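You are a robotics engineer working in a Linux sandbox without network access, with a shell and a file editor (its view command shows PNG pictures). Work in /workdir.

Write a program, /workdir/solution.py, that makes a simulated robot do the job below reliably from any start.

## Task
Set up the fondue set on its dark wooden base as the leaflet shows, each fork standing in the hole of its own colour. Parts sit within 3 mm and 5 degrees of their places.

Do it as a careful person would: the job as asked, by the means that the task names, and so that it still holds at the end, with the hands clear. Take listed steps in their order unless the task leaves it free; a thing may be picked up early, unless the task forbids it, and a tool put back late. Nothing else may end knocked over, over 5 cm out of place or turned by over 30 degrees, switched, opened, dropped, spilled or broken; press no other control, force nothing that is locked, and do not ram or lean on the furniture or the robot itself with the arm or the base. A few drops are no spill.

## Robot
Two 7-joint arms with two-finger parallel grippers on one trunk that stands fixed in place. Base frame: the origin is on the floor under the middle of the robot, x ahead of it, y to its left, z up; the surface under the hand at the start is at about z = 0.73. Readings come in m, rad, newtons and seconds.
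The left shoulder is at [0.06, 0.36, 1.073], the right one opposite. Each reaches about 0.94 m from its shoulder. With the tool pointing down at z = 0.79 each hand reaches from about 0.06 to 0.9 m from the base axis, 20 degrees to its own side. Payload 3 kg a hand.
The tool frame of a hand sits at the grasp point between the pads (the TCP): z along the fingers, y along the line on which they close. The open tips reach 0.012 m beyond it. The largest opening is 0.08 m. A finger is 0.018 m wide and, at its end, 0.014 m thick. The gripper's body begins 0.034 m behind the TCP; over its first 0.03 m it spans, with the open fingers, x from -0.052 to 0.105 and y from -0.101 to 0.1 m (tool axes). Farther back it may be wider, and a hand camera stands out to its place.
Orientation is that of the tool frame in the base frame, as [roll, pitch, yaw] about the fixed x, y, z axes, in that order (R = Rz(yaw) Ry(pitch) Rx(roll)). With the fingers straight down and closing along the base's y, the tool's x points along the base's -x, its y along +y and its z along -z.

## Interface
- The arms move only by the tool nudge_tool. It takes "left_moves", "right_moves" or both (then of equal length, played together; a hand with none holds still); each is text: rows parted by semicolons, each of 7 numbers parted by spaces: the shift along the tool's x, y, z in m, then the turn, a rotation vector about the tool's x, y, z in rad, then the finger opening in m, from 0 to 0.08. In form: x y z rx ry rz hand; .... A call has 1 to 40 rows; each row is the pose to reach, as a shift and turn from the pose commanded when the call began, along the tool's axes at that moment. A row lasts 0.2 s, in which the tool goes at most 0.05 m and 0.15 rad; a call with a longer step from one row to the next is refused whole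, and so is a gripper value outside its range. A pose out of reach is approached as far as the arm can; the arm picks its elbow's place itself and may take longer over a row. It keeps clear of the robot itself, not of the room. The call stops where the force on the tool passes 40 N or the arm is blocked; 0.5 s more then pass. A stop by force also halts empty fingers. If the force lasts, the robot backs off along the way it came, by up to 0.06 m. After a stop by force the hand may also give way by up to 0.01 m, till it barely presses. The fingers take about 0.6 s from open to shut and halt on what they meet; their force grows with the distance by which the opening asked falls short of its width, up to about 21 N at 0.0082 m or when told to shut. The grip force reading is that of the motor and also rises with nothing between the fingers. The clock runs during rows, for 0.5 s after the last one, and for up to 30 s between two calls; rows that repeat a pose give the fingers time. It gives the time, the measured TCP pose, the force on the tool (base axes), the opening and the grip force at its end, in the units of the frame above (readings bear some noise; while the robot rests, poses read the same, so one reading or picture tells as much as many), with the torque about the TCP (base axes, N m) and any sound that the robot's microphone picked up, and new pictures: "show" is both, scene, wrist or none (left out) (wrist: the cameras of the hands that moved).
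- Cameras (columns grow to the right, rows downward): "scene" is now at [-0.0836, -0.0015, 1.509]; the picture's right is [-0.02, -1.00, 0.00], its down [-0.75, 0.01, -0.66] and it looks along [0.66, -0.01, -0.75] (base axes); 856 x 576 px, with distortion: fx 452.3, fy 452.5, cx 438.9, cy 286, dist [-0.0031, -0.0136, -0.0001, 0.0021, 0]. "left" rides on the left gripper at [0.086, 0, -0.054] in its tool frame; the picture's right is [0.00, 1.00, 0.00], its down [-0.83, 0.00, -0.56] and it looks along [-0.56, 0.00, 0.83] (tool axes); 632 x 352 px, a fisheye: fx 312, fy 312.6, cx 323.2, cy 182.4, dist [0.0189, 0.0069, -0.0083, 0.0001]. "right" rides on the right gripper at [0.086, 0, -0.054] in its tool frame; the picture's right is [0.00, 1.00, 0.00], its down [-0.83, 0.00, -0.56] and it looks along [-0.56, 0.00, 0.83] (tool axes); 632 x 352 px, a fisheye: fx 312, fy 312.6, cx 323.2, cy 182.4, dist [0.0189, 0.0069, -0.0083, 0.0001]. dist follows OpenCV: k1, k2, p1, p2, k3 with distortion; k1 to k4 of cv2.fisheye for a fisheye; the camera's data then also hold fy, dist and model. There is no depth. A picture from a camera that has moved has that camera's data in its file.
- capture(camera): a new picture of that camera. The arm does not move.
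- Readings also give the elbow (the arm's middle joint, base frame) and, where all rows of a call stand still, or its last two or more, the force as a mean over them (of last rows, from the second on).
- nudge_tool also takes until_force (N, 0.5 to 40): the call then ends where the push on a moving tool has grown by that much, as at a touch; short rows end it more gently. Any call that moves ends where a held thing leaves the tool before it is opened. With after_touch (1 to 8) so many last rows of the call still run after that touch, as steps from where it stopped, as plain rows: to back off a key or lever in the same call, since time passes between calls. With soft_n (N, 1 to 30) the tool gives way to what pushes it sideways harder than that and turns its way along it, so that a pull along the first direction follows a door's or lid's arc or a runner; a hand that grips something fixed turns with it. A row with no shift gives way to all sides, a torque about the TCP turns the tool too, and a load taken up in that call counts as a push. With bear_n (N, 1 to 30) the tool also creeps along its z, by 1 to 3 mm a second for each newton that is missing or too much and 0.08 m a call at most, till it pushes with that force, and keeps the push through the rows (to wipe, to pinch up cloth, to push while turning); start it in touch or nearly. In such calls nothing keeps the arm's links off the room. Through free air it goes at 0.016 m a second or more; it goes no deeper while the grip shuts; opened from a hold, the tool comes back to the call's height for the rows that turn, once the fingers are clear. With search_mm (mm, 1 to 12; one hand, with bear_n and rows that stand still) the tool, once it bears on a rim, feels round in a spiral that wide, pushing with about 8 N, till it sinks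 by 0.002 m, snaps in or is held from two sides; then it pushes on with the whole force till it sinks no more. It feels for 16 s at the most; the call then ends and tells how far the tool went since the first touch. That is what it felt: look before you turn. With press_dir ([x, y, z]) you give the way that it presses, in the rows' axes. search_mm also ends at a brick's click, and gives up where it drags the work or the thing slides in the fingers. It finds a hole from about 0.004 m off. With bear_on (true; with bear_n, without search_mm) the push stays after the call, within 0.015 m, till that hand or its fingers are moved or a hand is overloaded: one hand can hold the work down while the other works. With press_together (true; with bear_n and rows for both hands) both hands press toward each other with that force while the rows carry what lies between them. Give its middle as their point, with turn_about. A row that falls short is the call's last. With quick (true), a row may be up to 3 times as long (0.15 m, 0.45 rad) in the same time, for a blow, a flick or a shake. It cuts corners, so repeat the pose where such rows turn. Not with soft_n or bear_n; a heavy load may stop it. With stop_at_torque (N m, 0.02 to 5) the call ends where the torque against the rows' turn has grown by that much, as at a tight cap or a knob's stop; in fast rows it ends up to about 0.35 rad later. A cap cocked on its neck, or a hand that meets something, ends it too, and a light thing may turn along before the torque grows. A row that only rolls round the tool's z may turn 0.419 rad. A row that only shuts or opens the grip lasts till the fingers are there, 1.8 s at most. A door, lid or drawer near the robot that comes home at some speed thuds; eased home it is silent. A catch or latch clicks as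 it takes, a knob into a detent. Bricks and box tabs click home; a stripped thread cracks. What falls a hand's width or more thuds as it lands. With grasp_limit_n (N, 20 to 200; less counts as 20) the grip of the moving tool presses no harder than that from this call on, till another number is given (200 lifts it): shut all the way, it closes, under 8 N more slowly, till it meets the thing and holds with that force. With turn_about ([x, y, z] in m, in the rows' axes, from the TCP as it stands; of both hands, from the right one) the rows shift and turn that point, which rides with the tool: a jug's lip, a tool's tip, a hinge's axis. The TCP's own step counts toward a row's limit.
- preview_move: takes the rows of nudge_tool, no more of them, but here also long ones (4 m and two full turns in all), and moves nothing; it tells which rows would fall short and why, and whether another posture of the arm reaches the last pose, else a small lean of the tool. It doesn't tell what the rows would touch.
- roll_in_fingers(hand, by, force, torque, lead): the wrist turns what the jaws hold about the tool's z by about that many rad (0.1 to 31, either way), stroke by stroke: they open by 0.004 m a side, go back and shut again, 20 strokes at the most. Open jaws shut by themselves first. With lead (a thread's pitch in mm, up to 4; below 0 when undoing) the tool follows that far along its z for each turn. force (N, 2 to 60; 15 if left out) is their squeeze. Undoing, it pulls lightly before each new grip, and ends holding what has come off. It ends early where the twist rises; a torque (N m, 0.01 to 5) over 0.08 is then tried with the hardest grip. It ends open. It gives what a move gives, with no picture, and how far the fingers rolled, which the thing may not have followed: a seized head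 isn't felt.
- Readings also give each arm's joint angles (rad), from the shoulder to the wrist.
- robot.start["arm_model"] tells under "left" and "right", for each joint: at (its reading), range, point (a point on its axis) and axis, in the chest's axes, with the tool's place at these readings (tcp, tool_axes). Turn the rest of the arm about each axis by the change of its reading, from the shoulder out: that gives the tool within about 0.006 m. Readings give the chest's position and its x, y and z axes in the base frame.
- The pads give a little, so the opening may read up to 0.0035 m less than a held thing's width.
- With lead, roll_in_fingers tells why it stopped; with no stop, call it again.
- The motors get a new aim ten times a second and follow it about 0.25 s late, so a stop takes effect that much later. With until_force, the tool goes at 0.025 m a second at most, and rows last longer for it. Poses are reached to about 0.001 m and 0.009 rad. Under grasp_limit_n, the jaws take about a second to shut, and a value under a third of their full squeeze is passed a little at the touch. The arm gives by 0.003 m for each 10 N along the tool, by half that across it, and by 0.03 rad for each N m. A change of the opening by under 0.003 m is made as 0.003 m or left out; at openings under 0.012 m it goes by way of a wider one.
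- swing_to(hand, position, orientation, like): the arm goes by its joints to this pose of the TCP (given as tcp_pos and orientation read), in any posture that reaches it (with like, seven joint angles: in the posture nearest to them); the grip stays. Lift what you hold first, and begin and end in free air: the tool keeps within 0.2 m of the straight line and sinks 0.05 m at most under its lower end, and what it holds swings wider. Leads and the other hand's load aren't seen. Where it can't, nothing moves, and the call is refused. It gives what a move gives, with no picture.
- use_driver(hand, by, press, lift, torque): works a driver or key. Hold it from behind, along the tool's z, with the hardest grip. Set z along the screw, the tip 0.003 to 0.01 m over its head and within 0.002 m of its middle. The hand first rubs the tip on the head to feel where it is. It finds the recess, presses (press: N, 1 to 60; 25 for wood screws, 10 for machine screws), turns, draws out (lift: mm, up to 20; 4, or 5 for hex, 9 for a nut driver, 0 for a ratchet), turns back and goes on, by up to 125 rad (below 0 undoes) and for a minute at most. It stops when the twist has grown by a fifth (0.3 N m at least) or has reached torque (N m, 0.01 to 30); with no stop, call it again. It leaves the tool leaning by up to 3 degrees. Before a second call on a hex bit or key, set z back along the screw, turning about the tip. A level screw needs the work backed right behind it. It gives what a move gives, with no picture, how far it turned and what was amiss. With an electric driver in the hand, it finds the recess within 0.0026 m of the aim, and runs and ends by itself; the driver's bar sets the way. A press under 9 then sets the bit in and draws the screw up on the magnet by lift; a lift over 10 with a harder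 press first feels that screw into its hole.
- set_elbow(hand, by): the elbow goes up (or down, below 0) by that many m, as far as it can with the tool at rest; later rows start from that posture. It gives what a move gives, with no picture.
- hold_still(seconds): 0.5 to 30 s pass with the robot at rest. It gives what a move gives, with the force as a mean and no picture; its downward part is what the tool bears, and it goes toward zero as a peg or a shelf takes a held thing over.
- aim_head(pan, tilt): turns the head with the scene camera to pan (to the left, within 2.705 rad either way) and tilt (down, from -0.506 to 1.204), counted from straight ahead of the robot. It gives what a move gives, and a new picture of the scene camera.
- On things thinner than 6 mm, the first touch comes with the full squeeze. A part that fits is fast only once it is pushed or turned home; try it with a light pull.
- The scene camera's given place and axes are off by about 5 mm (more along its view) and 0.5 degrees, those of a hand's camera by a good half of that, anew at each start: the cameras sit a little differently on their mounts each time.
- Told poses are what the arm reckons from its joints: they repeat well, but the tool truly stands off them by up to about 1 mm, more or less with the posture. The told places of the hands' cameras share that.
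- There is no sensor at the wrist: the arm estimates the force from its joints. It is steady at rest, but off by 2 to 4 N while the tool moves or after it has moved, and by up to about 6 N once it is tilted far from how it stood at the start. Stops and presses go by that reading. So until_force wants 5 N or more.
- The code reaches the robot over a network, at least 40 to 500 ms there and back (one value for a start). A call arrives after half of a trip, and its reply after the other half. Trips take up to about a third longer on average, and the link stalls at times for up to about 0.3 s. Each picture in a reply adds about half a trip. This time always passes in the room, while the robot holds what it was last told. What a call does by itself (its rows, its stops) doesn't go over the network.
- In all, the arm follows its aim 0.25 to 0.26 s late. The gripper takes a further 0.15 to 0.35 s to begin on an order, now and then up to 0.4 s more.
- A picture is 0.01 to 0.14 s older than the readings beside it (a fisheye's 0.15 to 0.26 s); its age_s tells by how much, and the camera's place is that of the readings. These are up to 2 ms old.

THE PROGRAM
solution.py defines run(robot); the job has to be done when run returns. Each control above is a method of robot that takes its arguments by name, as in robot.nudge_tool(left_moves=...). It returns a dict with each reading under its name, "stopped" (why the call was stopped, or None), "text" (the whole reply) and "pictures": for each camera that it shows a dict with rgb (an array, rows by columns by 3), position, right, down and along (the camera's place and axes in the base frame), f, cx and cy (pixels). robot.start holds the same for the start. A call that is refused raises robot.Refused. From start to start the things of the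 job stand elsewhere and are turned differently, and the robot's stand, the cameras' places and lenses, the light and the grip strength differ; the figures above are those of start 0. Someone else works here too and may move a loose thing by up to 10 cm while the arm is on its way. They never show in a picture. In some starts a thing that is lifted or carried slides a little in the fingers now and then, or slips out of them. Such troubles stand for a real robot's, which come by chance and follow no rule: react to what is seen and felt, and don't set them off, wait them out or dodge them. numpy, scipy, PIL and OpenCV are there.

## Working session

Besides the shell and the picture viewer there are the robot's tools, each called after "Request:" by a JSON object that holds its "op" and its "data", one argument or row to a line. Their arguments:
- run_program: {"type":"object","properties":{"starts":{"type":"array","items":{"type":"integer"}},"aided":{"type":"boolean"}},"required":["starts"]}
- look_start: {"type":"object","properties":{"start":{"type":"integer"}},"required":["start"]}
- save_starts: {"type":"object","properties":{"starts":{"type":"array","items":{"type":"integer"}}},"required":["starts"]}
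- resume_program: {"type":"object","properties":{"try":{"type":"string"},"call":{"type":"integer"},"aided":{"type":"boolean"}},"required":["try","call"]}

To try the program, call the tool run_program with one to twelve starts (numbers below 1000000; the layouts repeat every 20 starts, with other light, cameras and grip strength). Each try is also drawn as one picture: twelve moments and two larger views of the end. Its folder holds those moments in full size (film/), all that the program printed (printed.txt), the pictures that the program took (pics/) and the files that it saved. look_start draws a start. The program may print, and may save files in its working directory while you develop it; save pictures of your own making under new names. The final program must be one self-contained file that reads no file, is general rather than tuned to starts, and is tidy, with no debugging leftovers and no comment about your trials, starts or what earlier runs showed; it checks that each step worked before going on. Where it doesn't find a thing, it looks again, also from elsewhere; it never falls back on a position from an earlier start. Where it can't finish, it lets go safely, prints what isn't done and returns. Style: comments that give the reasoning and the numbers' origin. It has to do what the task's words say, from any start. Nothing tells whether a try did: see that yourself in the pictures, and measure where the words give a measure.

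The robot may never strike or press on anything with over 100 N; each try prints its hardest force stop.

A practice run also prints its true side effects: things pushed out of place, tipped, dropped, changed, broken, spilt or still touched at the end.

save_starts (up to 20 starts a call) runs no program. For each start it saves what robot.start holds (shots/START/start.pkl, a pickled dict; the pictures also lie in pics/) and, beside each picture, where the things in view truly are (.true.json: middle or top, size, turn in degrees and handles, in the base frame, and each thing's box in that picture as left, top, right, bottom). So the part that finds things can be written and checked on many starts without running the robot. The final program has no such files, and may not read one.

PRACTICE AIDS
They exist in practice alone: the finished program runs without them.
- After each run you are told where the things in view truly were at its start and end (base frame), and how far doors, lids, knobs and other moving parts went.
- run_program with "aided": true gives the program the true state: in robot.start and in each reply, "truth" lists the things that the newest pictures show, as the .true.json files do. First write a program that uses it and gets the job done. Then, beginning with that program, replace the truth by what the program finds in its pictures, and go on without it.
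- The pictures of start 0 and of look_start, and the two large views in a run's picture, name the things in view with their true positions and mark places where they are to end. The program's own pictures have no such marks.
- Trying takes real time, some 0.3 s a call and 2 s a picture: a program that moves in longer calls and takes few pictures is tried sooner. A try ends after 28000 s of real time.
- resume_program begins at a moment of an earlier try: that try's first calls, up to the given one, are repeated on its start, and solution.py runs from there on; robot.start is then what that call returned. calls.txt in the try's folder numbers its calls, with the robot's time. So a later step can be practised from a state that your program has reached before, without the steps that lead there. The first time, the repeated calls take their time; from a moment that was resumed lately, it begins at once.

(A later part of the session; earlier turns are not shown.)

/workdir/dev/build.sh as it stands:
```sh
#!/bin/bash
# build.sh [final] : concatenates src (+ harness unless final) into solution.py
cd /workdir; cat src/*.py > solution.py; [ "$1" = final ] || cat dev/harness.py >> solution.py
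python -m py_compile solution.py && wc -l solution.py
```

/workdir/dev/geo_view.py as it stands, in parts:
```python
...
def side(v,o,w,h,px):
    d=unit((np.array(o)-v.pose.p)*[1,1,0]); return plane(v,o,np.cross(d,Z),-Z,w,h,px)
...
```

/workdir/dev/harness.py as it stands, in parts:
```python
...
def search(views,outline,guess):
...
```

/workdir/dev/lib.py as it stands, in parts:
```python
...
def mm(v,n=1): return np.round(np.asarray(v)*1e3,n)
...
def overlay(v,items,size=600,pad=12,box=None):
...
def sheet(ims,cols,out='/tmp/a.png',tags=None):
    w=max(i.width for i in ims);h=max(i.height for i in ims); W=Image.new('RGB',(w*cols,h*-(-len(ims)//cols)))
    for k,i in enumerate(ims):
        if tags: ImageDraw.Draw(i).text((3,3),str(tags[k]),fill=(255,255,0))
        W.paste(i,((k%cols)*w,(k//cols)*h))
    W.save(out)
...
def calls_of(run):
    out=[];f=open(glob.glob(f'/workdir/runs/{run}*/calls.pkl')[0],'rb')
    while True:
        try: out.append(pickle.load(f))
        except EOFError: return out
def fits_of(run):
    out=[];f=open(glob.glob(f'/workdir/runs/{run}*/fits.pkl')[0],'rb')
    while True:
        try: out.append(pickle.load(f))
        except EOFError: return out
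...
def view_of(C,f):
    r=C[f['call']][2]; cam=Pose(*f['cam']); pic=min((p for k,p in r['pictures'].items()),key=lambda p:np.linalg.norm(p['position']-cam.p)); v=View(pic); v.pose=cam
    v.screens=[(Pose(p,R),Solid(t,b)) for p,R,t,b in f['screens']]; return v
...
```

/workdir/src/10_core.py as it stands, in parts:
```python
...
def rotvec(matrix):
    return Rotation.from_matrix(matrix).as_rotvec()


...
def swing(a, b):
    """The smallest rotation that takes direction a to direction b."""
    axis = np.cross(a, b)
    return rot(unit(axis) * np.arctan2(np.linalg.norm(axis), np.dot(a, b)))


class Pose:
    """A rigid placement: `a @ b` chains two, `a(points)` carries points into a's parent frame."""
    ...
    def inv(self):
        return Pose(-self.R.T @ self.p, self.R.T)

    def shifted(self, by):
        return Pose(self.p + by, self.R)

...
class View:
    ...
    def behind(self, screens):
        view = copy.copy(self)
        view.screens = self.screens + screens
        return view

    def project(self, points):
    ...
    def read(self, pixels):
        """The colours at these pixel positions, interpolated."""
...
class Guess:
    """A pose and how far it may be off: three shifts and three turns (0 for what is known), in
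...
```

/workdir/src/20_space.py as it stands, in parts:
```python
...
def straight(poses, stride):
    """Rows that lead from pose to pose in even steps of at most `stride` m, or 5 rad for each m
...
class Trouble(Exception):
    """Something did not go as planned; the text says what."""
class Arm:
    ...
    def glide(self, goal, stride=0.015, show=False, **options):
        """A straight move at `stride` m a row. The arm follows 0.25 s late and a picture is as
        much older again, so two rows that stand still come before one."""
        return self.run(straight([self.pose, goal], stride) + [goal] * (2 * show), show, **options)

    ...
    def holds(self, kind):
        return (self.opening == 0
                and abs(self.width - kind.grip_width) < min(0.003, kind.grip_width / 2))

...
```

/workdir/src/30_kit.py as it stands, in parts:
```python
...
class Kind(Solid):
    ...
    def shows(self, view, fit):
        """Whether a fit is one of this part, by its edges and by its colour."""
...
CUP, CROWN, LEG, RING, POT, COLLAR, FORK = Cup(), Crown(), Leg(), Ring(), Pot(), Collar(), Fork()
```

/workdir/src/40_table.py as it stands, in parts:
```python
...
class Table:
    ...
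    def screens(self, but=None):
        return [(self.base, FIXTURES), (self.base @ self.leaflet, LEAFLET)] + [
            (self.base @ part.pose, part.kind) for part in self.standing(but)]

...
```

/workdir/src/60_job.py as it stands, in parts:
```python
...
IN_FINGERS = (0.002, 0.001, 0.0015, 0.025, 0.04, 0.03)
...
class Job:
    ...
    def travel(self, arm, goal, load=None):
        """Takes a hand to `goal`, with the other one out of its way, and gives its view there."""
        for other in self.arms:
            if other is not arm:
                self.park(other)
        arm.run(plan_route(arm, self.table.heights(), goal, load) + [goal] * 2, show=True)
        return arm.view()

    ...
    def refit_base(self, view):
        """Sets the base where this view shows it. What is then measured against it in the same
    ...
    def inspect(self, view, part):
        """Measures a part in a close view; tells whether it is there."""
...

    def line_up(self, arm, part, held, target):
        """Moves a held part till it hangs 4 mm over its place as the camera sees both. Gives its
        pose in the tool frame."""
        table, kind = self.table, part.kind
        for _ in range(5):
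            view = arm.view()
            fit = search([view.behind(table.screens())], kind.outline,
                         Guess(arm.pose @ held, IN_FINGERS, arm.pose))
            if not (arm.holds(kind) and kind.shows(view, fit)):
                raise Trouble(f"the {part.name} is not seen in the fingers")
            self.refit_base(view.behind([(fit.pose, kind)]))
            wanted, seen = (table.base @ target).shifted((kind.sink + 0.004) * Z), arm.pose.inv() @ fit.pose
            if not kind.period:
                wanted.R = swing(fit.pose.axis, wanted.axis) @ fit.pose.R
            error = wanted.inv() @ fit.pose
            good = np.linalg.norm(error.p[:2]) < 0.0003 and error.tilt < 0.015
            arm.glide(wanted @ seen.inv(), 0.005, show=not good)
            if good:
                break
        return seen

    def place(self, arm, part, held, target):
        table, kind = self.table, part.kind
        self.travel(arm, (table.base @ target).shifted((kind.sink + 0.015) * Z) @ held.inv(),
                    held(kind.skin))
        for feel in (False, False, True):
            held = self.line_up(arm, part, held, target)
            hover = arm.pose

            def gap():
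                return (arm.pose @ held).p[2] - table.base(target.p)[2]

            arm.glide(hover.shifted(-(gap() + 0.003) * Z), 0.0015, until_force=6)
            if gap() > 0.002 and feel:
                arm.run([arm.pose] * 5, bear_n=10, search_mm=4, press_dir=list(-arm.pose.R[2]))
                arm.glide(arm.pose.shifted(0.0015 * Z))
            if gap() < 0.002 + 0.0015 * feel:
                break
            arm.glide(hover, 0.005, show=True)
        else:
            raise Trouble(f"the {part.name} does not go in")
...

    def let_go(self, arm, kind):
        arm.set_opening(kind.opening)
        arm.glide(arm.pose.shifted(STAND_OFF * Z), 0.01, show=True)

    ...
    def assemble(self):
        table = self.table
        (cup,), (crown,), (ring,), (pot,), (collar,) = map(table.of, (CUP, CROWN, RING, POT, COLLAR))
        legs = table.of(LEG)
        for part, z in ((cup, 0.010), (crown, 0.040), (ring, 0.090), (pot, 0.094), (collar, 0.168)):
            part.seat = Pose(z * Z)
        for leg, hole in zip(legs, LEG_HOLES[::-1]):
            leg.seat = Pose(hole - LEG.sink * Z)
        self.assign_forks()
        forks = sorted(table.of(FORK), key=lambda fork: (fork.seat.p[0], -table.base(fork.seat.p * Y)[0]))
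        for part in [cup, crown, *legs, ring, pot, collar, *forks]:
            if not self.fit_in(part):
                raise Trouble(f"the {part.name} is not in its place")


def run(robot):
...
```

```bash
cd /workdir && python - <<'EOF'
p='/workdir/src/60_job.py'; s=open(p).read()
a=s.index('    def line_up('); b=s.index('    def let_go(')
s=s[:a]+'''    def line_up(self, arm, part, held, target):
        """Lowers a held part to 4 mm over its place, steering by pictures that show both. Gives
        its pose in the tool frame, and the tool pose that takes out the last bit of error."""
        table, kind = self.table, part.kind
        for step, gap in enumerate((0.009, 0.004, 0.004, 0.004, 0.004, 0.004)):
            view = arm.view()
            fit = search([view.behind(table.screens())], kind.outline,
                         Guess(arm.pose @ held, IN_FINGERS, arm.pose))
            if not (arm.holds(kind) and kind.shows(view, fit)):
                raise Trouble(f"the {part.name} is not seen in the fingers")
            self.refit_base(view.behind([(fit.pose, kind)]))
            wanted, seen = (table.base @ target).shifted((kind.sink + gap) * Z), arm.pose.inv() @ fit.pose
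            if not kind.period:
                wanted.R = swing(fit.pose.axis, wanted.axis) @ fit.pose.R
            # The wrist sticks and then jumps by 0.01 rad, so turns under that only add noise.
            square = np.linalg.norm(rotvec(wanted.R.T @ fit.pose.R)) < (0.01 if step < 2 else 0.02)
            if square:
                wanted.R = fit.pose.R
            goal = wanted @ seen.inv()
            if step == 5 or step > 1 and square and np.linalg.norm((wanted.p - fit.pose.p)[:2]) < 0.0005:
                return seen, goal
            # Always arriving from above keeps the joints' play on the same side.
            arm.run(straight([arm.pose, goal.shifted(0.003 * Z), goal], 0.003) + [goal] * 2, show=True)

    def place(self, arm, part, held, target):
        table, kind = self.table, part.kind
        self.travel(arm, (table.base @ target).shifted((kind.sink + 0.015) * Z) @ held.inv(),
                    held(kind.skin))
        for feel in (False, False, True):
            held, hover = self.line_up(arm, part, held, target)

            def gap():
                return (arm.pose @ held).p[2] - table.base(target.p)[2]

            arm.run(straight([arm.pose, hover.shifted(-0.0015 * Z),
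                              hover.shifted(-(kind.sink + 0.006) * Z)], 0.0015), until_force=6)
            if gap() > 0.002 and feel:
                arm.run([arm.pose] * 5, bear_n=10, search_mm=4, press_dir=list(-arm.pose.R[2]))
                arm.glide(arm.pose.shifted(0.0015 * Z))
            if gap() < 0.002 + 0.0015 * feel:
                break
            arm.glide(hover.shifted(0.008 * Z), 0.005, show=True)
        else:
            raise Trouble(f"the {part.name} does not go in")
        arm.glide(arm.pose.shifted(0.001 * Z))
        part.pose = target
        self.let_go(arm, kind)
        view = arm.view()
        self.refit_base(view)
        self.inspect(view, part)

'''+s[b:]
s=s.replace("((cup, 0.010), (crown, 0.040), (ring, 0.090), (pot, 0.094), (collar, 0.168))","((cup, 0.0097), (crown, 0.0395), (ring, 0.0894), (pot, 0.0922), (collar, 0.166))")
open(p,'w').write(s)
EOF
dev/build.sh
```

```text
1593 solution.py
```

Request:
{"op": "run_program", "data": {
  "starts": [0,8],
  "aided": true
}}

```text
start 0: the program ran to its end; ended at 790 s after 277 calls; force stops 0; side effects: none; picture: runs/010_start0/film.png
truly, at the start (base frame, m): burner cup middle [0.447, 0.09, 0.754], turned -26.0 degrees; burner crown middle [0.525, -0.07, 0.751], turned 90.0 degrees; stand leg middle [0.515, -0.15, 0.786], turned 90.0 degrees; stand leg middle [0.515, -0.195, 0.786], turned 90.0 degrees; stand leg middle [0.515, -0.24, 0.786], turned 90.0 degrees; pot ring middle [0.695, -0.43, 0.751], turned 90.0 degrees; cheese pot middle [0.647, 0.211, 0.779], turned -169.0 degrees; splash collar middle [0.537, -0.35, 0.751], turned 90.0 degrees; fondue fork middle [0.525, 0.253, 0.836], turned 90.0 degrees; fondue fork middle [0.525,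 0.127, 0.836], turned 90.0 degrees; fondue fork middle [0.525, 0.295, 0.836], turned 90.0 degrees; fondue fork middle [0.525, 0.085, 0.836], turned 90.0 degrees; fondue fork middle [0.525, 0.211, 0.836], turned 90.0 degrees; fondue fork middle [0.525, 0.169, 0.836], turned 90.0 degrees; fondue parts board middle [0.615, -0.1, 0.749], turned 90.0 degrees; fondue base middle [0.677, -0.1, 0.761], turned 90.0 degrees
truly, at the end (base frame, m): burner cup middle [0.677, -0.1, 0.767], turned -12.0 degrees; burner crown middle [0.677, -0.099, 0.79], turned 90.0 degrees; stand leg middle [0.707, -0.049, 0.794], turned 83.0 degrees; stand leg middle [0.706, -0.151, 0.794], turned 76.0 degrees; stand leg middle [0.618, -0.1, 0.794], turned 99.0 degrees; pot ring middle [0.677, -0.1, 0.833], turned -150.0 degrees; cheese pot middle [0.676, -0.099, 0.871], turned 90.0 degrees; splash collar middle [0.677, -0.1, 0.915], turned 104.0 degrees; fondue fork middle [0.727, -0.227, 0.846], turned 90.0 degrees; fondue fork middle [0.677, -0.226, 0.846], turned 90.0 degrees; fondue fork middle [0.627, -0.227, 0.846], turned -90.0 degrees; fondue fork middle [0.727, 0.028, 0.846], turned 90.0 degrees; fondue fork middle [0.677, 0.028, 0.846], turned 90.0 degrees; fondue fork middle [0.627, 0.028, 0.846], turned 90.0 degrees; teal t-shirt middle [0.418, 0.578, 0.752], its own corners (two of the hem, then the upper outer ends) [[0.376, 0.598, 0.731], [0.411, 0.564, 0.752], [0.334, 0.645, 0.733], [0.386, 0.504, 0.731]], the middle of its top edge [0.517, 0.656, 0.734], 24% lying open; fondue leaflet middle [0.35, -0.3, 0.863], turned 90.0 degrees
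yaw 90.1 
   #268 t761 L rows 6 {'show': 'wrist'} -> p [628.   27.  969.6] F [ 1.2 -1.1 -0.1] w 8.0  
      fit[285] fork sup 0.86 view 1.00 p [638.8  26.4 794.2] d [ 5.1 -0.4 -0.1] tilt 3.5 yaw 90.4 | vs truth [ 0.9 -0.2  1.1] tilt 4.0 yaw 90.0
      fit[286] base sup 0.98 view 0.30 p [678.2 -99.9 739.9] d [ 0.1  0.  -0. ] tilt 0.0 yaw 90.2 
   #269 t764 L rows 8 {'show': 'wrist'} -> p [627.4  26.6 964.5] F [ 2.5 -0.4  1.7] w 8.0  
      fit[287] fork sup 0.82 view 0.98 p [625.1  26.7 789.2] d [ 2.3 -0.  -0.1] tilt 0.8 yaw 90.0 | vs truth [-0.5 -0.2  1.2] tilt 0.0 yaw 90.0
      fit[288] base sup 0.94 view 0.26 p [678.2 -99.9 739.8] d [-0.  -0.  -0.1] tilt 0.0 yaw 90.2 
   #270 t766 L rows 5 {'show': 'wrist'} -> p [630.2  26.9 964.1] F [ 0.4 -2.4  2.5] w 8.0  
      fit[289] fork sup 0.85 view 0.98 p [625.6  26.9 788.9] d [-0.   0.   0.1] tilt 1.6 yaw 90.0 | vs truth [-1.7 -0.1  1.9] tilt 0.0 yaw 90.0
      fit[290] base sup 0.95 view 0.25 p [678.4 -99.8 739.8] d [ 0.3  0.1 -0. ] tilt 0.0 yaw 90.2 
   #271 t768 L rows 5 {'show': 'wrist'} -> p [627.8  26.9 963.5] F [1.1 1.5 2. ] w 8.0  
      fit[291] fork sup 0.81 view 0.96 p [625.6  27.3 788.6] d [-1.5  0.2  0.2] tilt 0.9 yaw 90.0 | vs truth [-1.9  0.2  1.6] tilt 1.0 yaw 90.0
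      fit[292] base sup 0.94 view 0.26 p [678.4 -99.6 739.8] d [-0.1  0.2  0.1] tilt 0.0 yaw 90.2 
   #272 t771 L rows 5 {'show': 'wrist'} -> p [629.8  27.1 964.3] F [ 3.7 -0.1  0.6] w 8.0  
      fit[293] fork sup 0.84 view 1.00 p [634.3  26.7 788.8] d [ 5.  -0.4 -0.3] tilt 1.5 yaw 90.0 | vs truth [0.7 0.  1.8] tilt 1.0 yaw 90.0
      fit[294] base sup 0.95 view 0.26 p [678.4 -99.8 740. ] d [ 0.1 -0.2  0.2] tilt 0.0 yaw 90.2 
   #273 t777 L rows 27 {'until_force': 6} -> p [628.8  26.9 928.1] F [ 0.4 -0.4 -0.1] w 8.0  
   #274 t778 L rows 1 {} -> p [628.7  26.8 929.5] F [2.6 0.9 0.4] w 8.0  
LET_GO 
   #275 t780 L rows 3 {} -> p [628.8  26.8 929.5] F [3.1 0.9 0.2] w 22.0  
   #276 t783 L rows 10 {'show': 'wrist'} -> p [628.6  26.8 999. ] F [0.9 0.5 0. ] w 22.0  
      fit[295] base sup 0.83 view 0.34 p [678.2 -99.6 739.9] d [-0.2  0.2 -0.1] tilt 0.0 yaw 90.2 
      fit[296] fork sup 0.73 view 0.75 p [626.4  27.8 754.9] d [-1.4  0.6 -0.1] tilt 0.3 yaw 90.2 | vs truth [-1.1 -0.4  5.9] tilt 0.0 yaw 90.0
   => fork off [ 0.4  1.9 -0.1] tilt 0.3 yaw 0.0 seated True
   => fork off [ 0.4  1.9 -0.1] tilt 0.3 yaw 0.0 seated True
   #277 t790 L rows 26 {} -> p [ 419.8  620.1 1119. ] F [1.3 0.4 2. ] w 22.0  
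END calls 277 real 1077 s cpu 62 s

start 8: the program ran to its end; ended at 34 s after 5 calls; force stops 0; side effects: none; picture: runs/010_start8/film.png
truly, at the start (base frame, m): burner cup middle [0.53, -0.008, 0.748], turned -167.0 degrees; burner crown middle [0.554, 0.149, 0.75], turned -169.0 degrees; stand leg middle [0.615, -0.15, 0.786], turned 90.0 degrees; stand leg middle [0.615, -0.195, 0.786], turned 90.0 degrees; stand leg middle [0.615, -0.24, 0.786], turned 90.0 degrees; pot ring middle [0.795, -0.43, 0.751], turned 90.0 degrees; cheese pot middle [0.755, 0.278, 0.779], turned -171.0 degrees; splash collar middle [0.637, -0.35, 0.751], turned 90.0 degrees; fondue fork middle [0.625, 0.253, 0.836], turned 90.0 degrees; fondue fork middle [0.625, 0.127, 0.836], turned 90.0 degrees; fondue fork middle [0.625, 0.295, 0.836], turned 90.0 degrees; fondue fork middle [0.625, 0.085, 0.836], turned 90.0 degrees; fondue fork middle [0.625, 0.211, 0.836], turned 90.0 degrees; fondue fork middle [0.625, 0.169, 0.836], turned 90.0 degrees; fondue leaflet middle [0.45, -0.3, 0.863], turned 90.0 degrees; peg middle [0.46, 0.2, 0.738], turned 174.0 degrees
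truly, at the end (base frame, m): burner cup middle [0.53, -0.008, 0.748], turned -167.0 degrees; burner crown middle [0.554, 0.149, 0.75], turned -169.0 degrees; stand leg middle [0.615, -0.15, 0.786], turned 90.0 degrees; stand leg middle [0.615, -0.195, 0.786], turned 90.0 degrees; stand leg middle [0.615, -0.24, 0.786], turned 90.0 degrees; pot ring middle [0.795, -0.43, 0.751], turned 90.0 degrees; cheese pot middle [0.755, 0.278, 0.779], turned -171.0 degrees; splash collar middle [0.637, -0.35, 0.751], turned 90.0 degrees; fondue fork middle [0.625, 0.253, 0.836], turned 90.0 degrees; fondue fork middle [0.625, 0.127, 0.836], turned 90.0 degrees; fondue fork middle [0.625, 0.295, 0.836], turned 90.0 degrees; fondue fork middle [0.625, 0.085, 0.836], turned 90.0 degrees; fondue fork middle [0.625, 0.211, 0.836], turned 90.0 degrees; fondue fork middle [0.625, 0.169, 0.836], turned 90.0 degrees; teal t-shirt middle [0.518, 0.578, 0.752], its own corners (two of the hem, then the upper outer ends) [[0.476, 0.598, 0.731], [0.511, 0.564, 0.752], [0.434, 0.645, 0.733], [0.486, 0.504, 0.731]], the middle of its top edge [0.618, 0.656, 0.734], 24% lying open; fondue leaflet middle [0.45, -0.3, 0.863], turned 90.0 degrees
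SURVEY 
   calib left 0.94 [-0.9  1.2 -5.6] [-0.0002 -0.0008 -0.0016]
   calib right 0.73 [-0.8  1.3  1.9] [-0.     -0.0007 -0.0018]
   #1 t5 L rows 19 {} -> p [ 420.   620.2 1120.4] F [ 1.3 -1.8 -0.4] w 79.9  
   #2 t10 R rows 20 {} -> p [ 420.6 -620.2 1119.5] F [-0.7  1.7  0.7] w 79.9  
   #3 capture {'camera': 'scene'}
   #4 t28 R rows 28 {'show': 'wrist'} -> p [ 734.1 -109.7  945.7] F [-1.1 -1.5 -0.7] w 79.9  
      fit[0] base sup 0.08 view 0.09 p [ 783.5 -101.8  743.9] d [-2.7 -6.4 -5.6] tilt 0.0 yaw 90.0 
Not done: the base's marks are not where it seemed to be
   #5 t34 R rows 26 {} -> p [ 421.6 -620.4 1119.8] F [-0.7  0.4  0.6] w 79.9  
END calls 5 real 31 s cpu 12 s
```

```bash
ls /workdir/runs
```

```text
002_start1
003_start4
004_start24
005_start24
006_start0
007_start0
009_start0
010_start0
010_start8
```

```bash
cd /workdir && grep -n "FIT_IN collar" runs/010_start0/printed.txt; sed -n '/FIT_IN pot/,$p' runs/010_start0/printed.txt | grep -v "base sup [01].[89]\|base sup 1.00" | cut -c1-170 | head -190
```

```text
265:FIT_IN collar
FIT_IN pot
APPROACH pot
   plan pot left score 1.00 lean 0 target [ 0. -0. 92.]
   #85 t243 L rows 3 {} -> p [ 420.1  619.7 1119.7] F [ 0.  -0.4 -0.7] w 30.2  
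   #86 t249 R rows 27 {} -> p [ 419.8 -619.9 1118.6] F [ 0.  -1.5 -0.1] w 43.5  
   #87 t256 L rows 26 {'show': 'wrist'} -> p [706.2 164.5 872.9] F [-2.7 -0.1 -0.2] w 30.2  
      fit[81] pot sup 0.88 view 0.93 p [647.5 212.1 739.6] d [0.7 1.  2.4] tilt 0.1 yaw 14.1 | vs truth [0.6 1.2 0.1] tilt 0.0 yaw -169.0
      fit[82] pot sup 0.98 view 0.93 p [647.6 212.  739.7] d [ 0.  -0.1  0.1] tilt 0.2 yaw 10.9 | vs truth [0.6 1.1 0.2] tilt 0.0 yaw -169.0
   plan pot left score 1.00 lean 0 target [ 0. -0. 92.]
PICK pot
   #88 t262 L rows 21 {'until_force': 8} -> p [701.9 163.8 807.6] F [1.3 0.  1.8] w 30.2  
   #89 t263 L rows 3 {} -> p [702.1 164.7 808. ] F [1.5 0.5 1.5] w 4.4  
   #90 t265 L rows 3 {} -> p [702.5 164.7 827.4] F [-0.7 -0.3 -3.6] w 4.6  
PLACE pot
   #91 t269 L rows 18 {'show': 'wrist'} -> p [ 619.7 -145.7  916.8] F [-0.4  1.7 -3.9] w 4.6  
LINE_UP pot
      fit[83] pot sup 0.79 view 0.53 p [ 672.2 -101.4  844.9] d [-4.1 -1.3 -4.4] tilt 3.1 yaw -87.1 | vs truth [ 1.8 -1.   1.3] tilt 3.0 yaw 93.0
   #92 t272 L rows 8 {'show': 'wrist'} -> p [ 620.  -143.9  915.3] F [-0.3 -1.  -4.4] w 4.7  
      fit[85] pot sup 0.71 view 0.53 p [ 677.9 -100.1  846.5] d [-4.1 -1.3 -5. ] tilt 0.4 yaw -90.0 | vs truth [ 1.8 -0.8  1. ] tilt 0.0 yaw 90.0
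   #93 t274 L rows 4 {'show': 'wrist'} -> p [ 619.7 -143.8  909. ] F [-0.9 -0.5 -4.8] w 4.7  
      fit[87] pot sup 0.72 view 0.53 p [ 677.4 -100.1  840.1] d [-4.3 -1.4 -5.3] tilt 0.5 yaw -90.0 | vs truth [ 1.5 -0.8  0.6] tilt 1.0 yaw 90.0
   #94 t277 L rows 7 {'until_force': 6} -> p [ 619.6 -144.1  900. ] F [-0.3 -0.4 -1.5] w 4.6  
   #95 t278 L rows 1 {} -> p [ 619.5 -144.1  900. ] F [-0.3 -0.2 -2.6] w 4.6  
LET_GO 
   #96 t280 L rows 3 {} -> p [ 619.6 -144.1  900.7] F [-0.9 -1.8  1.5] w 29.6  
   #97 t282 L rows 9 {'show': 'wrist'} -> p [ 619.4 -144.   970.8] F [1.5 0.1 0.8] w 29.6  
      fit[90] pot sup 0.83 view 0.94 p [677.3 -99.5 831.3] d [-0.2  0.5 -0.8] tilt 0.1 yaw -89.9 | vs truth [ 1.3 -0.6 -0.2] tilt 0.0 yaw 90.0
      fit[91] pot sup 0.83 view 0.94 p [677.4 -99.5 831.3] d [ 0.  0. -0.] tilt 0.1 yaw -89.7 | vs truth [ 1.3 -0.6 -0.2] tilt 0.0 yaw 90.0
   => pot off [ 0.4  0.2 -0.8] tilt 0.1 yaw -179.8 seated True
   => pot off [ 0.4  0.2 -0.8] tilt 0.1 yaw -179.8 seated True
FIT_IN collar
APPROACH collar
   plan collar right score 1.00 lean 8 target [  0.  -0. 166.]
   #98 t285 R rows 3 {} -> p [ 419.8 -620.  1118.7] F [ 1.4 -3.1  0. ] w 25.5  
   #99 t292 L rows 33 {} -> p [ 422.8  620.6 1117.9] F [ 0.7 -1.3  3. ] w 29.6  
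   #100 t298 R rows 20 {'show': 'wrist'} -> p [ 538.3 -310.8  834.5] F [-0.6 -3.9  2. ] w 25.5  
      fit[92] collar sup 0.87 view 0.96 p [ 537.6 -350.4  739.5] d [-1.3  1.3 -0.5] tilt 0.2 yaw 0.8 | vs truth [ 0.5 -0.4  0.5] tilt 0.0 yaw 90.0
   plan collar right score 1.00 lean 8 target [  0.  -0. 166.]
   #101 t300 R rows 6 {'show': 'wrist'} -> p [ 538.7 -392.3  833.7] F [-0.5 -3.1  0.5] w 25.5  
      fit[93] collar sup 0.86 view 0.97 p [ 537.4 -350.3  739.7] d [-0.2  0.1  0.2] tilt 0.2 yaw 0.8 | vs truth [ 0.3 -0.3  0.7] tilt 0.0 yaw 90.0
   plan collar right score 1.00 lean 8 target [  0.  -0. 166.]
PICK collar
   #102 t305 R rows 18 {'until_force': 8} -> p [ 538.6 -391.7  763. ] F [-0.2 -3.3  0.7] w 25.5  
   #103 t307 R rows 3 {} -> p [ 538.4 -391.9  762.8] F [-0.5 -3.1  0.7] w 4.4  
   #104 t308 R rows 3 {} -> p [ 539.1 -391.8  782.9] F [ 1.4 -3.1 -2.4] w 4.4  
PLACE collar
   #105 t313 R rows 19 {'show': 'wrist'} -> p [ 689.1 -140.4  949. ] F [-0.3 -1.  -0.2] w 4.4  
LINE_UP collar
      fit[94] collar sup 0.76 view 0.71 p [ 677.7 -100.4  926. ] d [ 0.8 -0.2 -0.1] tilt 0.1 yaw 14.6 | vs truth [ 0.8 -0.4 -0. ] tilt 0.0 yaw 104.0
      fit[95] base sup 0.00 view 0.00 p [ 677.5 -100.   739.9] d [0. 0. 0.] tilt 0.0 yaw 90.1 
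   #106 t315 R rows 5 {'show': 'wrist'} -> p [ 689.2 -139.6  942.5] F [ 0.9 -0.6 -0.2] w 4.4  
      fit[96] collar sup 0.77 view 0.71 p [678.  -99.5 919.3] d [ 0.8 -0.2 -0.2] tilt 0.1 yaw 14.6 | vs truth [ 0.1 -0.5  0.3] tilt 0.0 yaw 104.0
      fit[97] base sup 0.00 view 0.00 p [ 677.5 -100.   739.9] d [0. 0. 0.] tilt 0.0 yaw 90.1 
   #107 t317 R rows 4 {'show': 'wrist'} -> p [ 688.2 -140.8  938.4] F [ 1.  -0.9  0.4] w 4.4  
      fit[98] collar sup 0.77 view 0.71 p [ 677.  -100.7  915. ] d [ 0.8 -0.2 -0.2] tilt 0.2 yaw 14.6 | vs truth [0.1 0.3 0. ] tilt 0.0 yaw 104.0
      fit[99] base sup 0.00 view 0.00 p [ 677.5 -100.   739.9] d [0. 0. 0.] tilt 0.0 yaw 90.1 
   #108 t319 R rows 4 {'show': 'wrist'} -> p [ 688.8 -139.6  938.2] F [ 0.7 -0.7 -0.8] w 4.4  
      fit[100] collar sup 0.75 view 0.71 p [677.6 -99.3 914.7] d [ 0.9 -0.1 -0.3] tilt 0.2 yaw 14.6 | vs truth [ 0.6 -0.4 -0.3] tilt 0.0 yaw 104.0
      fit[101] base sup 0.00 view 0.00 p [ 677.5 -100.   739.9] d [0. 0. 0.] tilt 0.0 yaw 90.1 
   #109 t322 R rows 5 {'show': 'wrist'} -> p [ 688.8 -140.6  938.8] F [ 1.1 -1.8 -1.1] w 4.4  
      fit[102] collar sup 0.76 view 0.71 p [ 677.6 -100.7  915.4] d [ 0.8 -0.2 -0.2] tilt 0.2 yaw 14.6 | vs truth [ 0.7 -0.7  0.4] tilt 0.0 yaw 104.0
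      fit[103] base sup 0.00 view 0.00 p [ 677.5 -100.   739.9] d [0. 0. 0.] tilt 0.0 yaw 90.1 
   #110 t324 R rows 4 {'show': 'wrist'} -> p [ 689.  -139.6  938.4] F [ 1.1 -2.8 -1. ] w 4.4  
      fit[104] collar sup 0.76 view 0.71 p [677.3 -99.6 915.1] d [ 0.8 -0.2 -0.2] tilt 0.2 yaw 14.6 | vs truth [ 0.3 -0.6  0.1] tilt 0.0 yaw 104.0
      fit[105] base sup 0.00 view 0.00 p [ 677.5 -100.   739.9] d [0. 0. 0.] tilt 0.0 yaw 90.1 
   #111 t326 R rows 8 {'until_force': 6} -> p [ 689.  -140.   926.9] F [-0.5 -2.5 -0.2] w 4.4  
   #112 t327 R rows 1 {} -> p [ 688.9 -140.   927.4] F [-0.2 -2.4 -0.7] w 4.4  
LET_GO 
   #113 t329 R rows 3 {} -> p [ 689.1 -140.1  927.5] F [-0.2 -2.5  0.6] w 26.2  
   #114 t332 R rows 10 {'show': 'wrist'} -> p [ 688.5 -140.   998. ] F [-0.7 -3.5 -1.8] w 26.2  
      fit[107] collar sup 0.85 view 0.96 p [ 678.  -100.1  903.5] d [ 0.2  0.5 -1.7] tilt 0.2 yaw 14.9 | vs truth [ 0.9 -0.1  0.5] tilt 0.0 yaw 104.0
   => collar off [ 0.4 -0.2 -1.7] tilt 0.2 yaw -75.0 seated True
   => collar off [ 0.4 -0.2 -1.7] tilt 0.2 yaw -75.0 seated True
FIT_IN fork
APPROACH fork
   plan fork right score 0.33 lean 0 target [-127.  -50.   15.]
   #115 t334 R rows 3 {} -> p [ 688.5 -140.   997.9] F [-0.7 -3.6 -1.8] w 22.2  
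   #116 t339 R rows 19 {'show': 'wrist'} -> p [523.5 250.5 983.6] F [-1.5 -2.   0.1] w 22.2  
      fit[108] fork sup 0.98 view 0.75 p [525.5 252.4 738.9] d [-0.4  0.6 -0.1] tilt 0.2 yaw 89.8 | vs truth [ 0.2 -0.4 -0.1] tilt 0.0 yaw 90.0
   plan fork right score 0.33 lean 0 target [-127.  -50.   15.]
PICK fork
   #117 t344 R rows 19 {'until_force': 8} -> p [526.2 253.4 915.9] F [ 0.  -2.3  1.9] w 22.2  
   #118 t346 R rows 3 {} -> p [526.2 253.5 916.1] F [ 0.6 -2.8  1.6] w 8.0  
   #119 t348 R rows 6 {} -> p [526.  253.2 961.3] F [ 1.1 -2.5 -2.5] w 8.0  
PLACE fork
   #120 t356 R rows 34 {'show': 'wrist'} -> p [ 730.5 -226.5  974. ] F [-0.7 -3.1 -2.1] w 8.0  
LINE_UP fork
      fit[109] fork sup 0.89 view 1.00 p [ 728.8 -226.4  796.5] d [ 0.9  0.3 -0.5] tilt 0.3 yaw 89.9 | vs truth [-0.7 -0.5  0.4] tilt 0.0 yaw 90.0
   #121 t358 R rows 4 {'show': 'wrist'} -> p [ 729.1 -227.7  971. ] F [ 0.8 -2.4 -1.6] w 8.0  
      fit[111] fork sup 0.88 view 1.00 p [ 727.6 -227.6  793.2] d [ 0.9  0.4 -0.4] tilt 0.2 yaw 89.9 | vs truth [-0.7 -0.6  0.2] tilt 0.0 yaw 90.0
   #122 t360 R rows 4 {'show': 'wrist'} -> p [ 729.5 -227.7  966.1] F [ 0.8 -2.6 -0.5] w 8.0  
      fit[113] fork sup 0.83 view 0.98 p [ 724.4 -227.7  789.6] d [-2.3  0.   0.6] tilt 1.2 yaw 89.9 | vs truth [-1.7 -0.5  0.6] tilt 0.0 yaw 90.0
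   #123 t362 R rows 5 {'show': 'wrist'} -> p [ 729.  -226.6  964.5] F [ 2.1 -2.  -1.2] w 8.0  
      fit[115] fork sup 0.92 view 1.00 p [ 730.6 -226.8  786.8] d [ 1.   0.2 -0.4] tilt 1.3 yaw 89.9 | vs truth [-0.7 -0.8 -0.2] tilt 1.0 yaw 90.0
   #124 t364 R rows 5 {'show': 'wrist'} -> p [ 729.  -228.1  965.8] F [ 1.1 -2.3 -0.3] w 8.0  
      fit[117] fork sup 0.90 view 0.98 p [ 724.5 -228.2  788.7] d [-1.5  0.   0.3] tilt 1.0 yaw 89.9 | vs truth [-0.9 -1.2  0.6] tilt 0.0 yaw 90.0
   #125 t366 R rows 5 {'show': 'wrist'} -> p [ 732.  -227.   965.6] F [-0.6 -3.6 -0.2] w 8.0  
      fit[119] fork sup 0.88 view 1.00 p [ 730.2 -226.8  788. ] d [ 1.   0.3 -0.3] tilt 0.2 yaw 89.9 | vs truth [-0.1 -0.9  0. ] tilt 0.0 yaw 90.0
   #126 t373 R rows 26 {'until_force': 6} -> p [ 729.7 -228.4  929.1] F [ 0.9 -2.2  1. ] w 8.0  
   #127 t374 R rows 1 {} -> p [ 729.5 -228.3  930.2] F [ 0.7 -2.5  1. ] w 8.0  
LET_GO 
   #128 t375 R rows 3 {} -> p [ 729.4 -228.3  930.2] F [ 0.6 -2.4  1.2] w 22.0  
   #129 t378 R rows 9 {'show': 'wrist'} -> p [ 729.1 -228.3 1000.2] F [ 0.  -3.  -2.5] w 22.0  
      fit[122] fork sup 0.79 view 0.75 p [ 725.6 -227.9  753.8] d [-1.8 -0.1 -0.2] tilt 0.4 yaw 89.8 | vs truth [-2.  -0.7  4.8] tilt 0.0 yaw 90.0
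   => fork off [ 0.   2.4 -0.2] tilt 0.4 yaw 0.0 seated False
APPROACH fork
   plan fork right score 1.00 lean 0 target [-127.  -50.   15.]
   #130 t380 R rows 3 {'show': 'wrist'} -> p [ 725.1 -227.9 1001.1] F [ 0.3 -3.3 -1.1] w 22.0  
      fit[123] fork sup 0.77 view 0.75 p [ 725.2 -227.7  753.7] d [-0.4  0.1 -0.1] tilt 0.3 yaw 89.8 | vs truth [-2.3 -0.6  4.7] tilt 0.0 yaw 90.0
   plan fork right score 1.00 lean 0 target [-127.  -50.   15.]
PICK fork
   #131 t385 R rows 18 {'until_force': 8} -> p [ 724.8 -227.5  930.8] F [ 0.1 -2.6  0. ] w 22.0  
   #132 t387 R rows 3 {} -> p [ 724.9 -227.4  930.9] F [ 0.4 -2.5  0.1] w 8.0  
   #133 t389 R rows 6 {} -> p [ 724.9 -227.7  975.5] F [ 0.  -2.8 -0.5] w 8.0  
PLACE fork
   #134 t390 R rows 3 {'show': 'wrist'} -> p [ 727.9 -227.5  976.1] F [ 0.3 -1.9  0. ] w 8.0  
LINE_UP fork
      fit[124] fork sup 0.85 view 1.00 p [ 727.5 -227.5  797.9] d [ 1.6  0.2 -0.9] tilt 0.7 yaw 89.9 | vs truth [-3.6 -0.5  3.8] tilt 1.0 yaw 90.0
   #135 t392 R rows 4 {'show': 'wrist'} -> p [ 729.6 -227.3  971.4] F [ 0.  -1.9 -0.1] w 8.0  
      fit[126] fork sup 0.83 view 1.00 p [ 728.  -227.3  792.9] d [ 1.6  0.2 -0.9] tilt 0.2 yaw 89.9 | vs truth [-3.3 -1.4  3.9] tilt 1.0 yaw 90.0
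   #136 t394 R rows 4 {'show': 'wrist'} -> p [ 729.  -227.4  966.9] F [ 0.1 -2.4 -0.8] w 8.0  
      fit[128] fork sup 0.80 view 0.98 p [ 724.2 -228.1  789.7] d [-1.3 -0.1 -0. ] tilt 1.1 yaw 89.9 | vs truth [-3.9 -0.9  4.7] tilt 1.0 yaw 90.0
   #137 t396 R rows 5 {'show': 'wrist'} -> p [ 732.1 -227.7  966. ] F [ 0.1 -2.9  2.4] w 8.0  
      fit[130] fork sup 0.87 view 1.00 p [ 729.9 -227.8  788. ] d [ 1.5  0.2 -0.9] tilt 0.1 yaw 89.9 | vs truth [-3.3 -0.8  4. ] tilt 1.0 yaw 90.0
   #138 t399 R rows 5 {'show': 'wrist'} -> p [ 729.2 -227.6  965.1] F [-0.3 -2.9 -1.9] w 8.0  
      fit[132] fork sup 0.73 view 1.00 p [ 724.9 -228.   787.6] d [-1.  -0.  -0.3] tilt 0.9 yaw 89.9 | vs truth [-3.6 -0.9  4.6] tilt 1.0 yaw 90.0
   #139 t401 R rows 5 {'show': 'wrist'} -> p [ 731.7 -227.7  965.9] F [ 0.  -3.  -0.5] w 8.0  
      fit[134] fork sup 0.81 view 1.00 p [ 729.5 -227.8  787.8] d [ 1.   0.  -0.9] tilt 0.2 yaw 89.9 | vs truth [-2.7 -0.7  3.8] tilt 1.0 yaw 90.0
   #140 t403 R rows 25 {'until_force': 6} -> p [ 729.7 -227.4  965.8] F [ 0.6 -3.  -1.3] w 8.0 TOUCH 
   #141 t405 R rows 4 {'show': 'wrist'} -> p [ 729.1 -227.5  973.9] F [ 0.2 -4.1 -3.2] w 8.0  
LINE_UP fork
      fit[136] fork sup 0.84 view 1.00 p [ 727.  -227.6  795.7] d [ 1.1  0.1 -0.2] tilt 0.1 yaw 89.9 | vs truth [-3.2 -0.5  3.7] tilt 1.0 yaw 90.0
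   #142 t407 R rows 4 {'show': 'wrist'} -> p [ 729.2 -227.4  971.6] F [ 1.1 -3.9 -2.6] w 8.0  
      fit[138] fork sup 0.85 view 1.00 p [ 727.2 -227.4  793.3] d [ 1.1  0.1 -0.3] tilt 0.2 yaw 89.9 | vs truth [-3.1 -0.3  3.3] tilt 1.0 yaw 90.0
   #143 t409 R rows 4 {'show': 'wrist'} -> p [ 729.6 -227.2  966.6] F [ 0.2 -3.7 -0.8] w 8.0  
      fit[140] fork sup 0.72 view 1.00 p [ 724.6 -227.8  788.8] d [-1.5 -0.   0.4] tilt 0.9 yaw 89.9 | vs truth [-3.8 -0.6  3.8] tilt 1.0 yaw 90.0
   #144 t411 R rows 5 {'show': 'wrist'} -> p [ 731.5 -227.3  965.9] F [ 0.7 -4.7 -1.2] w 8.0  
      fit[142] fork sup 0.86 view 1.00 p [ 729.4 -227.7  787.6] d [ 1.1  0.1 -0.2] tilt 0.1 yaw 89.9 | vs truth [-2.8 -0.6  3.6] tilt 1.0 yaw 90.0
   #145 t413 R rows 5 {'show': 'wrist'} -> p [ 729.6 -227.   966.2] F [ 0.9 -3.4 -1.8] w 8.0  
      fit[144] fork sup 0.85 view 1.00 p [ 728.3 -227.5  787.7] d [ 1.6  0.2 -0.4] tilt 0.4 yaw 89.9 | vs truth [-2.4 -1.4  3.7] tilt 1.0 yaw 90.0
   #146 t415 R rows 5 {'show': 'wrist'} -> p [ 728.7 -227.2  967.1] F [ 1.  -2.9 -1.7] w 8.0  
      fit[146] fork sup 0.77 view 1.00 p [ 724.2 -227.5  789.1] d [-1.1 -0.   0.4] tilt 0.8 yaw 89.9 | vs truth [-3.4 -1.3  4.1] tilt 1.0 yaw 90.0
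   #147 t421 R rows 26 {'until_force': 6} -> p [ 731.  -227.7  938.1] F [ 0.7 -4.9 -0.8] w 8.0 TOUCH 
   #148 t424 R rows 10 {'show': 'wrist'} -> p [ 731.2 -226.9  973.7] F [ 1.6 -4.5 -1.9] w 8.0  
LINE_UP fork
      fit[148] fork sup 0.89 view 1.00 p [ 726.2 -227.1  795.2] d [-0.8  0.2 -0.6] tilt 0.8 yaw 89.9 | vs truth [-2.4 -1.   3.2] tilt 2.0 yaw 90.0
   #149 t426 R rows 4 {'show': 'wrist'} -> p [ 729.4 -227.6  971.6] F [ 0.2 -5.  -1.4] w 8.0  
      fit[150] fork sup 0.84 view 1.00 p [ 727.5 -227.7  793. ] d [-0.8  0.2 -0.7] tilt 0.2 yaw 89.9 | vs truth [-2.9 -0.6  3. ] tilt 1.0 yaw 90.0
   #150 t428 R rows 4 {'show': 'wrist'} -> p [ 729.8 -227.5  966.7] F [ 0.  -4.3 -0.6] w 8.0  
      fit[152] fork sup 0.82 view 1.00 p [ 728.  -228.   787.9] d [-0.5  0.1 -0.8] tilt 0.4 yaw 89.9 | vs truth [-2.7 -0.7  2.9] tilt 1.0 yaw 90.0
   #151 t430 R rows 5 {'show': 'wrist'} -> p [ 729.1 -227.4  966.7] F [-0.5 -3.7 -1.2] w 8.0  
      fit[154] fork sup 0.87 view 1.00 p [ 727.7 -227.5  788.2] d [-0.3  0.1 -0.8] tilt 0.5 yaw 89.9 | vs truth [-3.1 -0.3  3.2] tilt 1.0 yaw 90.0
   #152 t436 R rows 25 {'until_force': 6} -> p [ 728.7 -227.   930.7] F [-0.5 -4.3  2.3] w 8.0  
   #153 t437 R rows 1 {} -> p [ 728.6 -227.1  930.7] F [-0.1 -4.3  1.2] w 8.0  
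LET_GO 
   #154 t439 R rows 3 {} -> p [ 728.6 -227.1  930.7] F [-0.3 -4.2  1. ] w 22.0  
   #155 t442 R rows 9 {'show': 'wrist'} -> p [ 728.9 -227.4 1001.4] F [ 1.1 -2.6 -2.2] w 22.0  
      fit[157] fork sup 0.87 view 0.75 p [ 725.9 -227.4  753.8] d [-1.6  0.3 -0.2] tilt 0.2 yaw 89.9 | vs truth [-1.4 -1.3  4.8] tilt 0.0 yaw 90.0
   => fork off [ 0.5  2.  -0.2] tilt 0.2 yaw 0.0 seated False
APPROACH fork
   plan fork right score 1.00 lean 0 target [-127.  -50.   15.]
   #156 t444 R rows 3 {'show': 'wrist'} -> p [ 725.6 -227.  1000.9] F [ 1.6 -3.4 -1.6] w 22.0  
      fit[158] fork sup 0.82 view 0.75 p [ 725.5 -227.4  753.7] d [-0.5  0.  -0.1] tilt 0.2 yaw 89.9 | vs truth [-1.8 -1.1  4.7] tilt 0.0 yaw 90.0
   plan fork right score 1.00 lean 0 target [-127.  -50.   15.]
PICK fork
   #157 t449 R rows 18 {'until_force': 8} -> p [ 726.3 -227.   930.7] F [ 0.5 -3.4  2.2] w 22.0  
   #158 t451 R rows 3 {} -> p [ 726.3 -227.   930.8] F [ 0.5 -3.5  2.2] w 8.0  
   #159 t453 R rows 6 {} -> p [ 725.5 -227.3  975.7] F [ 0.5 -1.6 -0.1] w 8.0  
PLACE fork
   #160 t454 R rows 3 {'show': 'wrist'} -> p [ 729.2 -227.2  975.7] F [-0.9 -2.  -0.5] w 8.0  
LINE_UP fork
      fit[159] fork sup 0.80 view 0.98 p [ 721.6 -227.9  799.5] d [-5.9 -0.7  1. ] tilt 2.3 yaw 90.0 | vs truth [-4.6 -1.4  5.5] tilt 0.0 yaw 90.0
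   #161 t457 R rows 6 {'show': 'wrist'} -> p [ 728.1 -227.8  969.3] F [-1.5 -2.8  0.7] w 8.0  
      fit[161] fork sup 0.72 view 1.00 p [ 734.3 -226.6  791.7] d [ 1.5 -0.2 -0.5] tilt 2.9 yaw 89.9 | vs truth [-2.6 -1.3  4.6] tilt 2.0 yaw 90.0
   #162 t460 R rows 7 {'show': 'wrist'} -> p [ 729.6 -227.4  966.5] F [-0.6 -3.9 -0.3] w 8.0  
      fit[163] fork sup 0.77 view 1.00 p [ 724.6 -227.3  789.5] d [-2.1 -0.4 -0. ] tilt 0.9 yaw 90.0 | vs truth [-3.8 -1.2  5.5] tilt 0.0 yaw 90.0
   #163 t462 R rows 5 {'show': 'wrist'} -> p [ 732.4 -227.6  966. ] F [-0.4 -2.9  3.2] w 8.0  
      fit[165] fork sup 0.81 view 1.00 p [ 730.8 -227.6  788.5] d [ 1.2 -0.2 -0.5] tilt 0.3 yaw 90.0 | vs truth [-2.8 -0.5  4.5] tilt 0.0 yaw 90.0
   #164 t464 R rows 5 {'show': 'wrist'} -> p [ 728.7 -227.8  964.8] F [ 0.3 -2.5  0.2] w 8.0  
      fit[167] fork sup 0.74 view 1.00 p [ 725.  -227.7  786.8] d [-0.7 -0.4 -0.7] tilt 0.2 yaw 90.0 | vs truth [-3.7 -0.6  3.8] tilt 1.0 yaw 90.0
   #165 t466 R rows 5 {'show': 'wrist'} -> p [ 731.4 -227.9  966.3] F [ 0.1 -2.6  0.7] w 8.0  
      fit[169] fork sup 0.80 view 1.00 p [ 729.4 -227.5  788. ] d [ 0.8 -0.1 -0.8] tilt 0.3 yaw 90.0 | vs truth [-2.2 -0.6  4. ] tilt 1.0 yaw 90.0
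   #166 t468 R rows 25 {'until_force': 6} -> p [ 729.9 -227.5  966.1] F [ 0.6 -1.9  1.1] w 8.0 TOUCH 
   #167 t470 R rows 4 {'show': 'wrist'} -> p [ 727.7 -227.8  973.9] F [ 0.9 -2.1 -0.8] w 8.0  
LINE_UP fork
      fit[171] fork sup 0.83 view 1.00 p [ 726.3 -227.8  795.2] d [ 0.8 -0.1 -0.8] tilt 0.9 yaw 90.0 | vs truth [-3.3 -0.8  3.1] tilt 1.0 yaw 90.0
   #168 t472 R rows 5 {'show': 'wrist'} -> p [ 732.3 -227.6  972.2] F [ 0.9 -3.3  1.2] w 8.0  
      fit[173] fork sup 0.85 view 1.00 p [ 727.1 -227.   793.7] d [ 0.7 -0.  -0.8] tilt 0.3 yaw 89.6 | vs truth [-3.3 -0.1  3.7] tilt 2.0 yaw 90.0
   #169 t474 R rows 4 {'show': 'wrist'} -> p [ 732.  -227.7  966.7] F [ 0.4 -2.9  1.9] w 8.0  
      fit[175] fork sup 0.76 view 1.00 p [ 724.6 -227.6  788.5] d [-1.7 -0.1 -0. ] tilt 1.5 yaw 89.6 | vs truth [-2.9 -0.6  4.5] tilt 2.0 yaw 90.0
```

```bash
cd /workdir && ls runs/010_start8/pics; python - <<'EOF'
exec(open('/workdir/dev/lib.py').read())
C=calls_of('010_start8'); F=fits_of('010_start8'); v=view_of(C,F[0])
a=Image.fromarray(C[3][2]['pictures']['scene']['rgb']); b=Image.fromarray(v.rgb.astype(np.uint8))
sheet([a,b],2); print([ (mm(p.p),len(s.tubes),len(s.boxes)) for p,s in v.screens])
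EOF
```

```text
000_left.json
000_left.png
000_right.json
000_right.png
000_scene.json
000_scene.png
004_scene.json
004_scene.png
005_right.json
005_right.png
[(array([ 733.3, -110.1,  945.4]), 0, 6), (array([ 733.3, -110.1,  945.4]), 0, 1), (array([786.2, -95.4, 749.5]), 0, 9), (array([ 455.8, -296.5,  740.5]), 0, 20), (array([ 624.1, -145.2,  752.5]), 2, 0), (array([ 624. , -190.2,  752.5]), 2, 0), (array([ 624. , -235.2,  752.5]), 2, 0), (array([634.5,  89.8, 749.5]), 2, 1), (array([634.5, 131.8, 749.5]), 2, 1), (array([634.6, 173.8, 749.5]), 2, 1), (array([634.7, 215.8, 749.5]), 2, 1), (array([634.7, 257.8, 749.5]), 2, 1), (array([634.8, 299.8, 749.5]), 2, 1), (array([553.3, 154.9, 750.4]), 3, 0), (array([ 806. , -427.7,  755.6]), 1, 0), (array([ 646.2, -347.6,  748.6]), 3, 0), (array([759.5, 285.3, 749.3]), 2, 2), (array([526.3,  -4.3, 750.4]), 2, 0)]
```

```bash
cd /workdir && python - <<'EOF'
exec(open('/workdir/dev/lib.py').read())
C=calls_of('010_start0'); F=fits_of('010_start0'); ims=[];tags=[]
for i in (109,111,113,115,281,283,285,287,289,293,122,296):
    f=F[i]; v=view_of(C,f); P=Pose(*f['pose'])
    if f['name']!='fork': print(i,f['name']); continue
    c=v.project(P([0,0,.03])); box=[int(c[0]-45),int(c[1]-45),int(c[0]+45),int(c[1]+45)]
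    ims.append(overlay(v,[(FORK.outline,P)],size=400,box=box)); tags.append(i)
sheet(ims,4,tags=tags)
EOF
```

```text
(no output)
```

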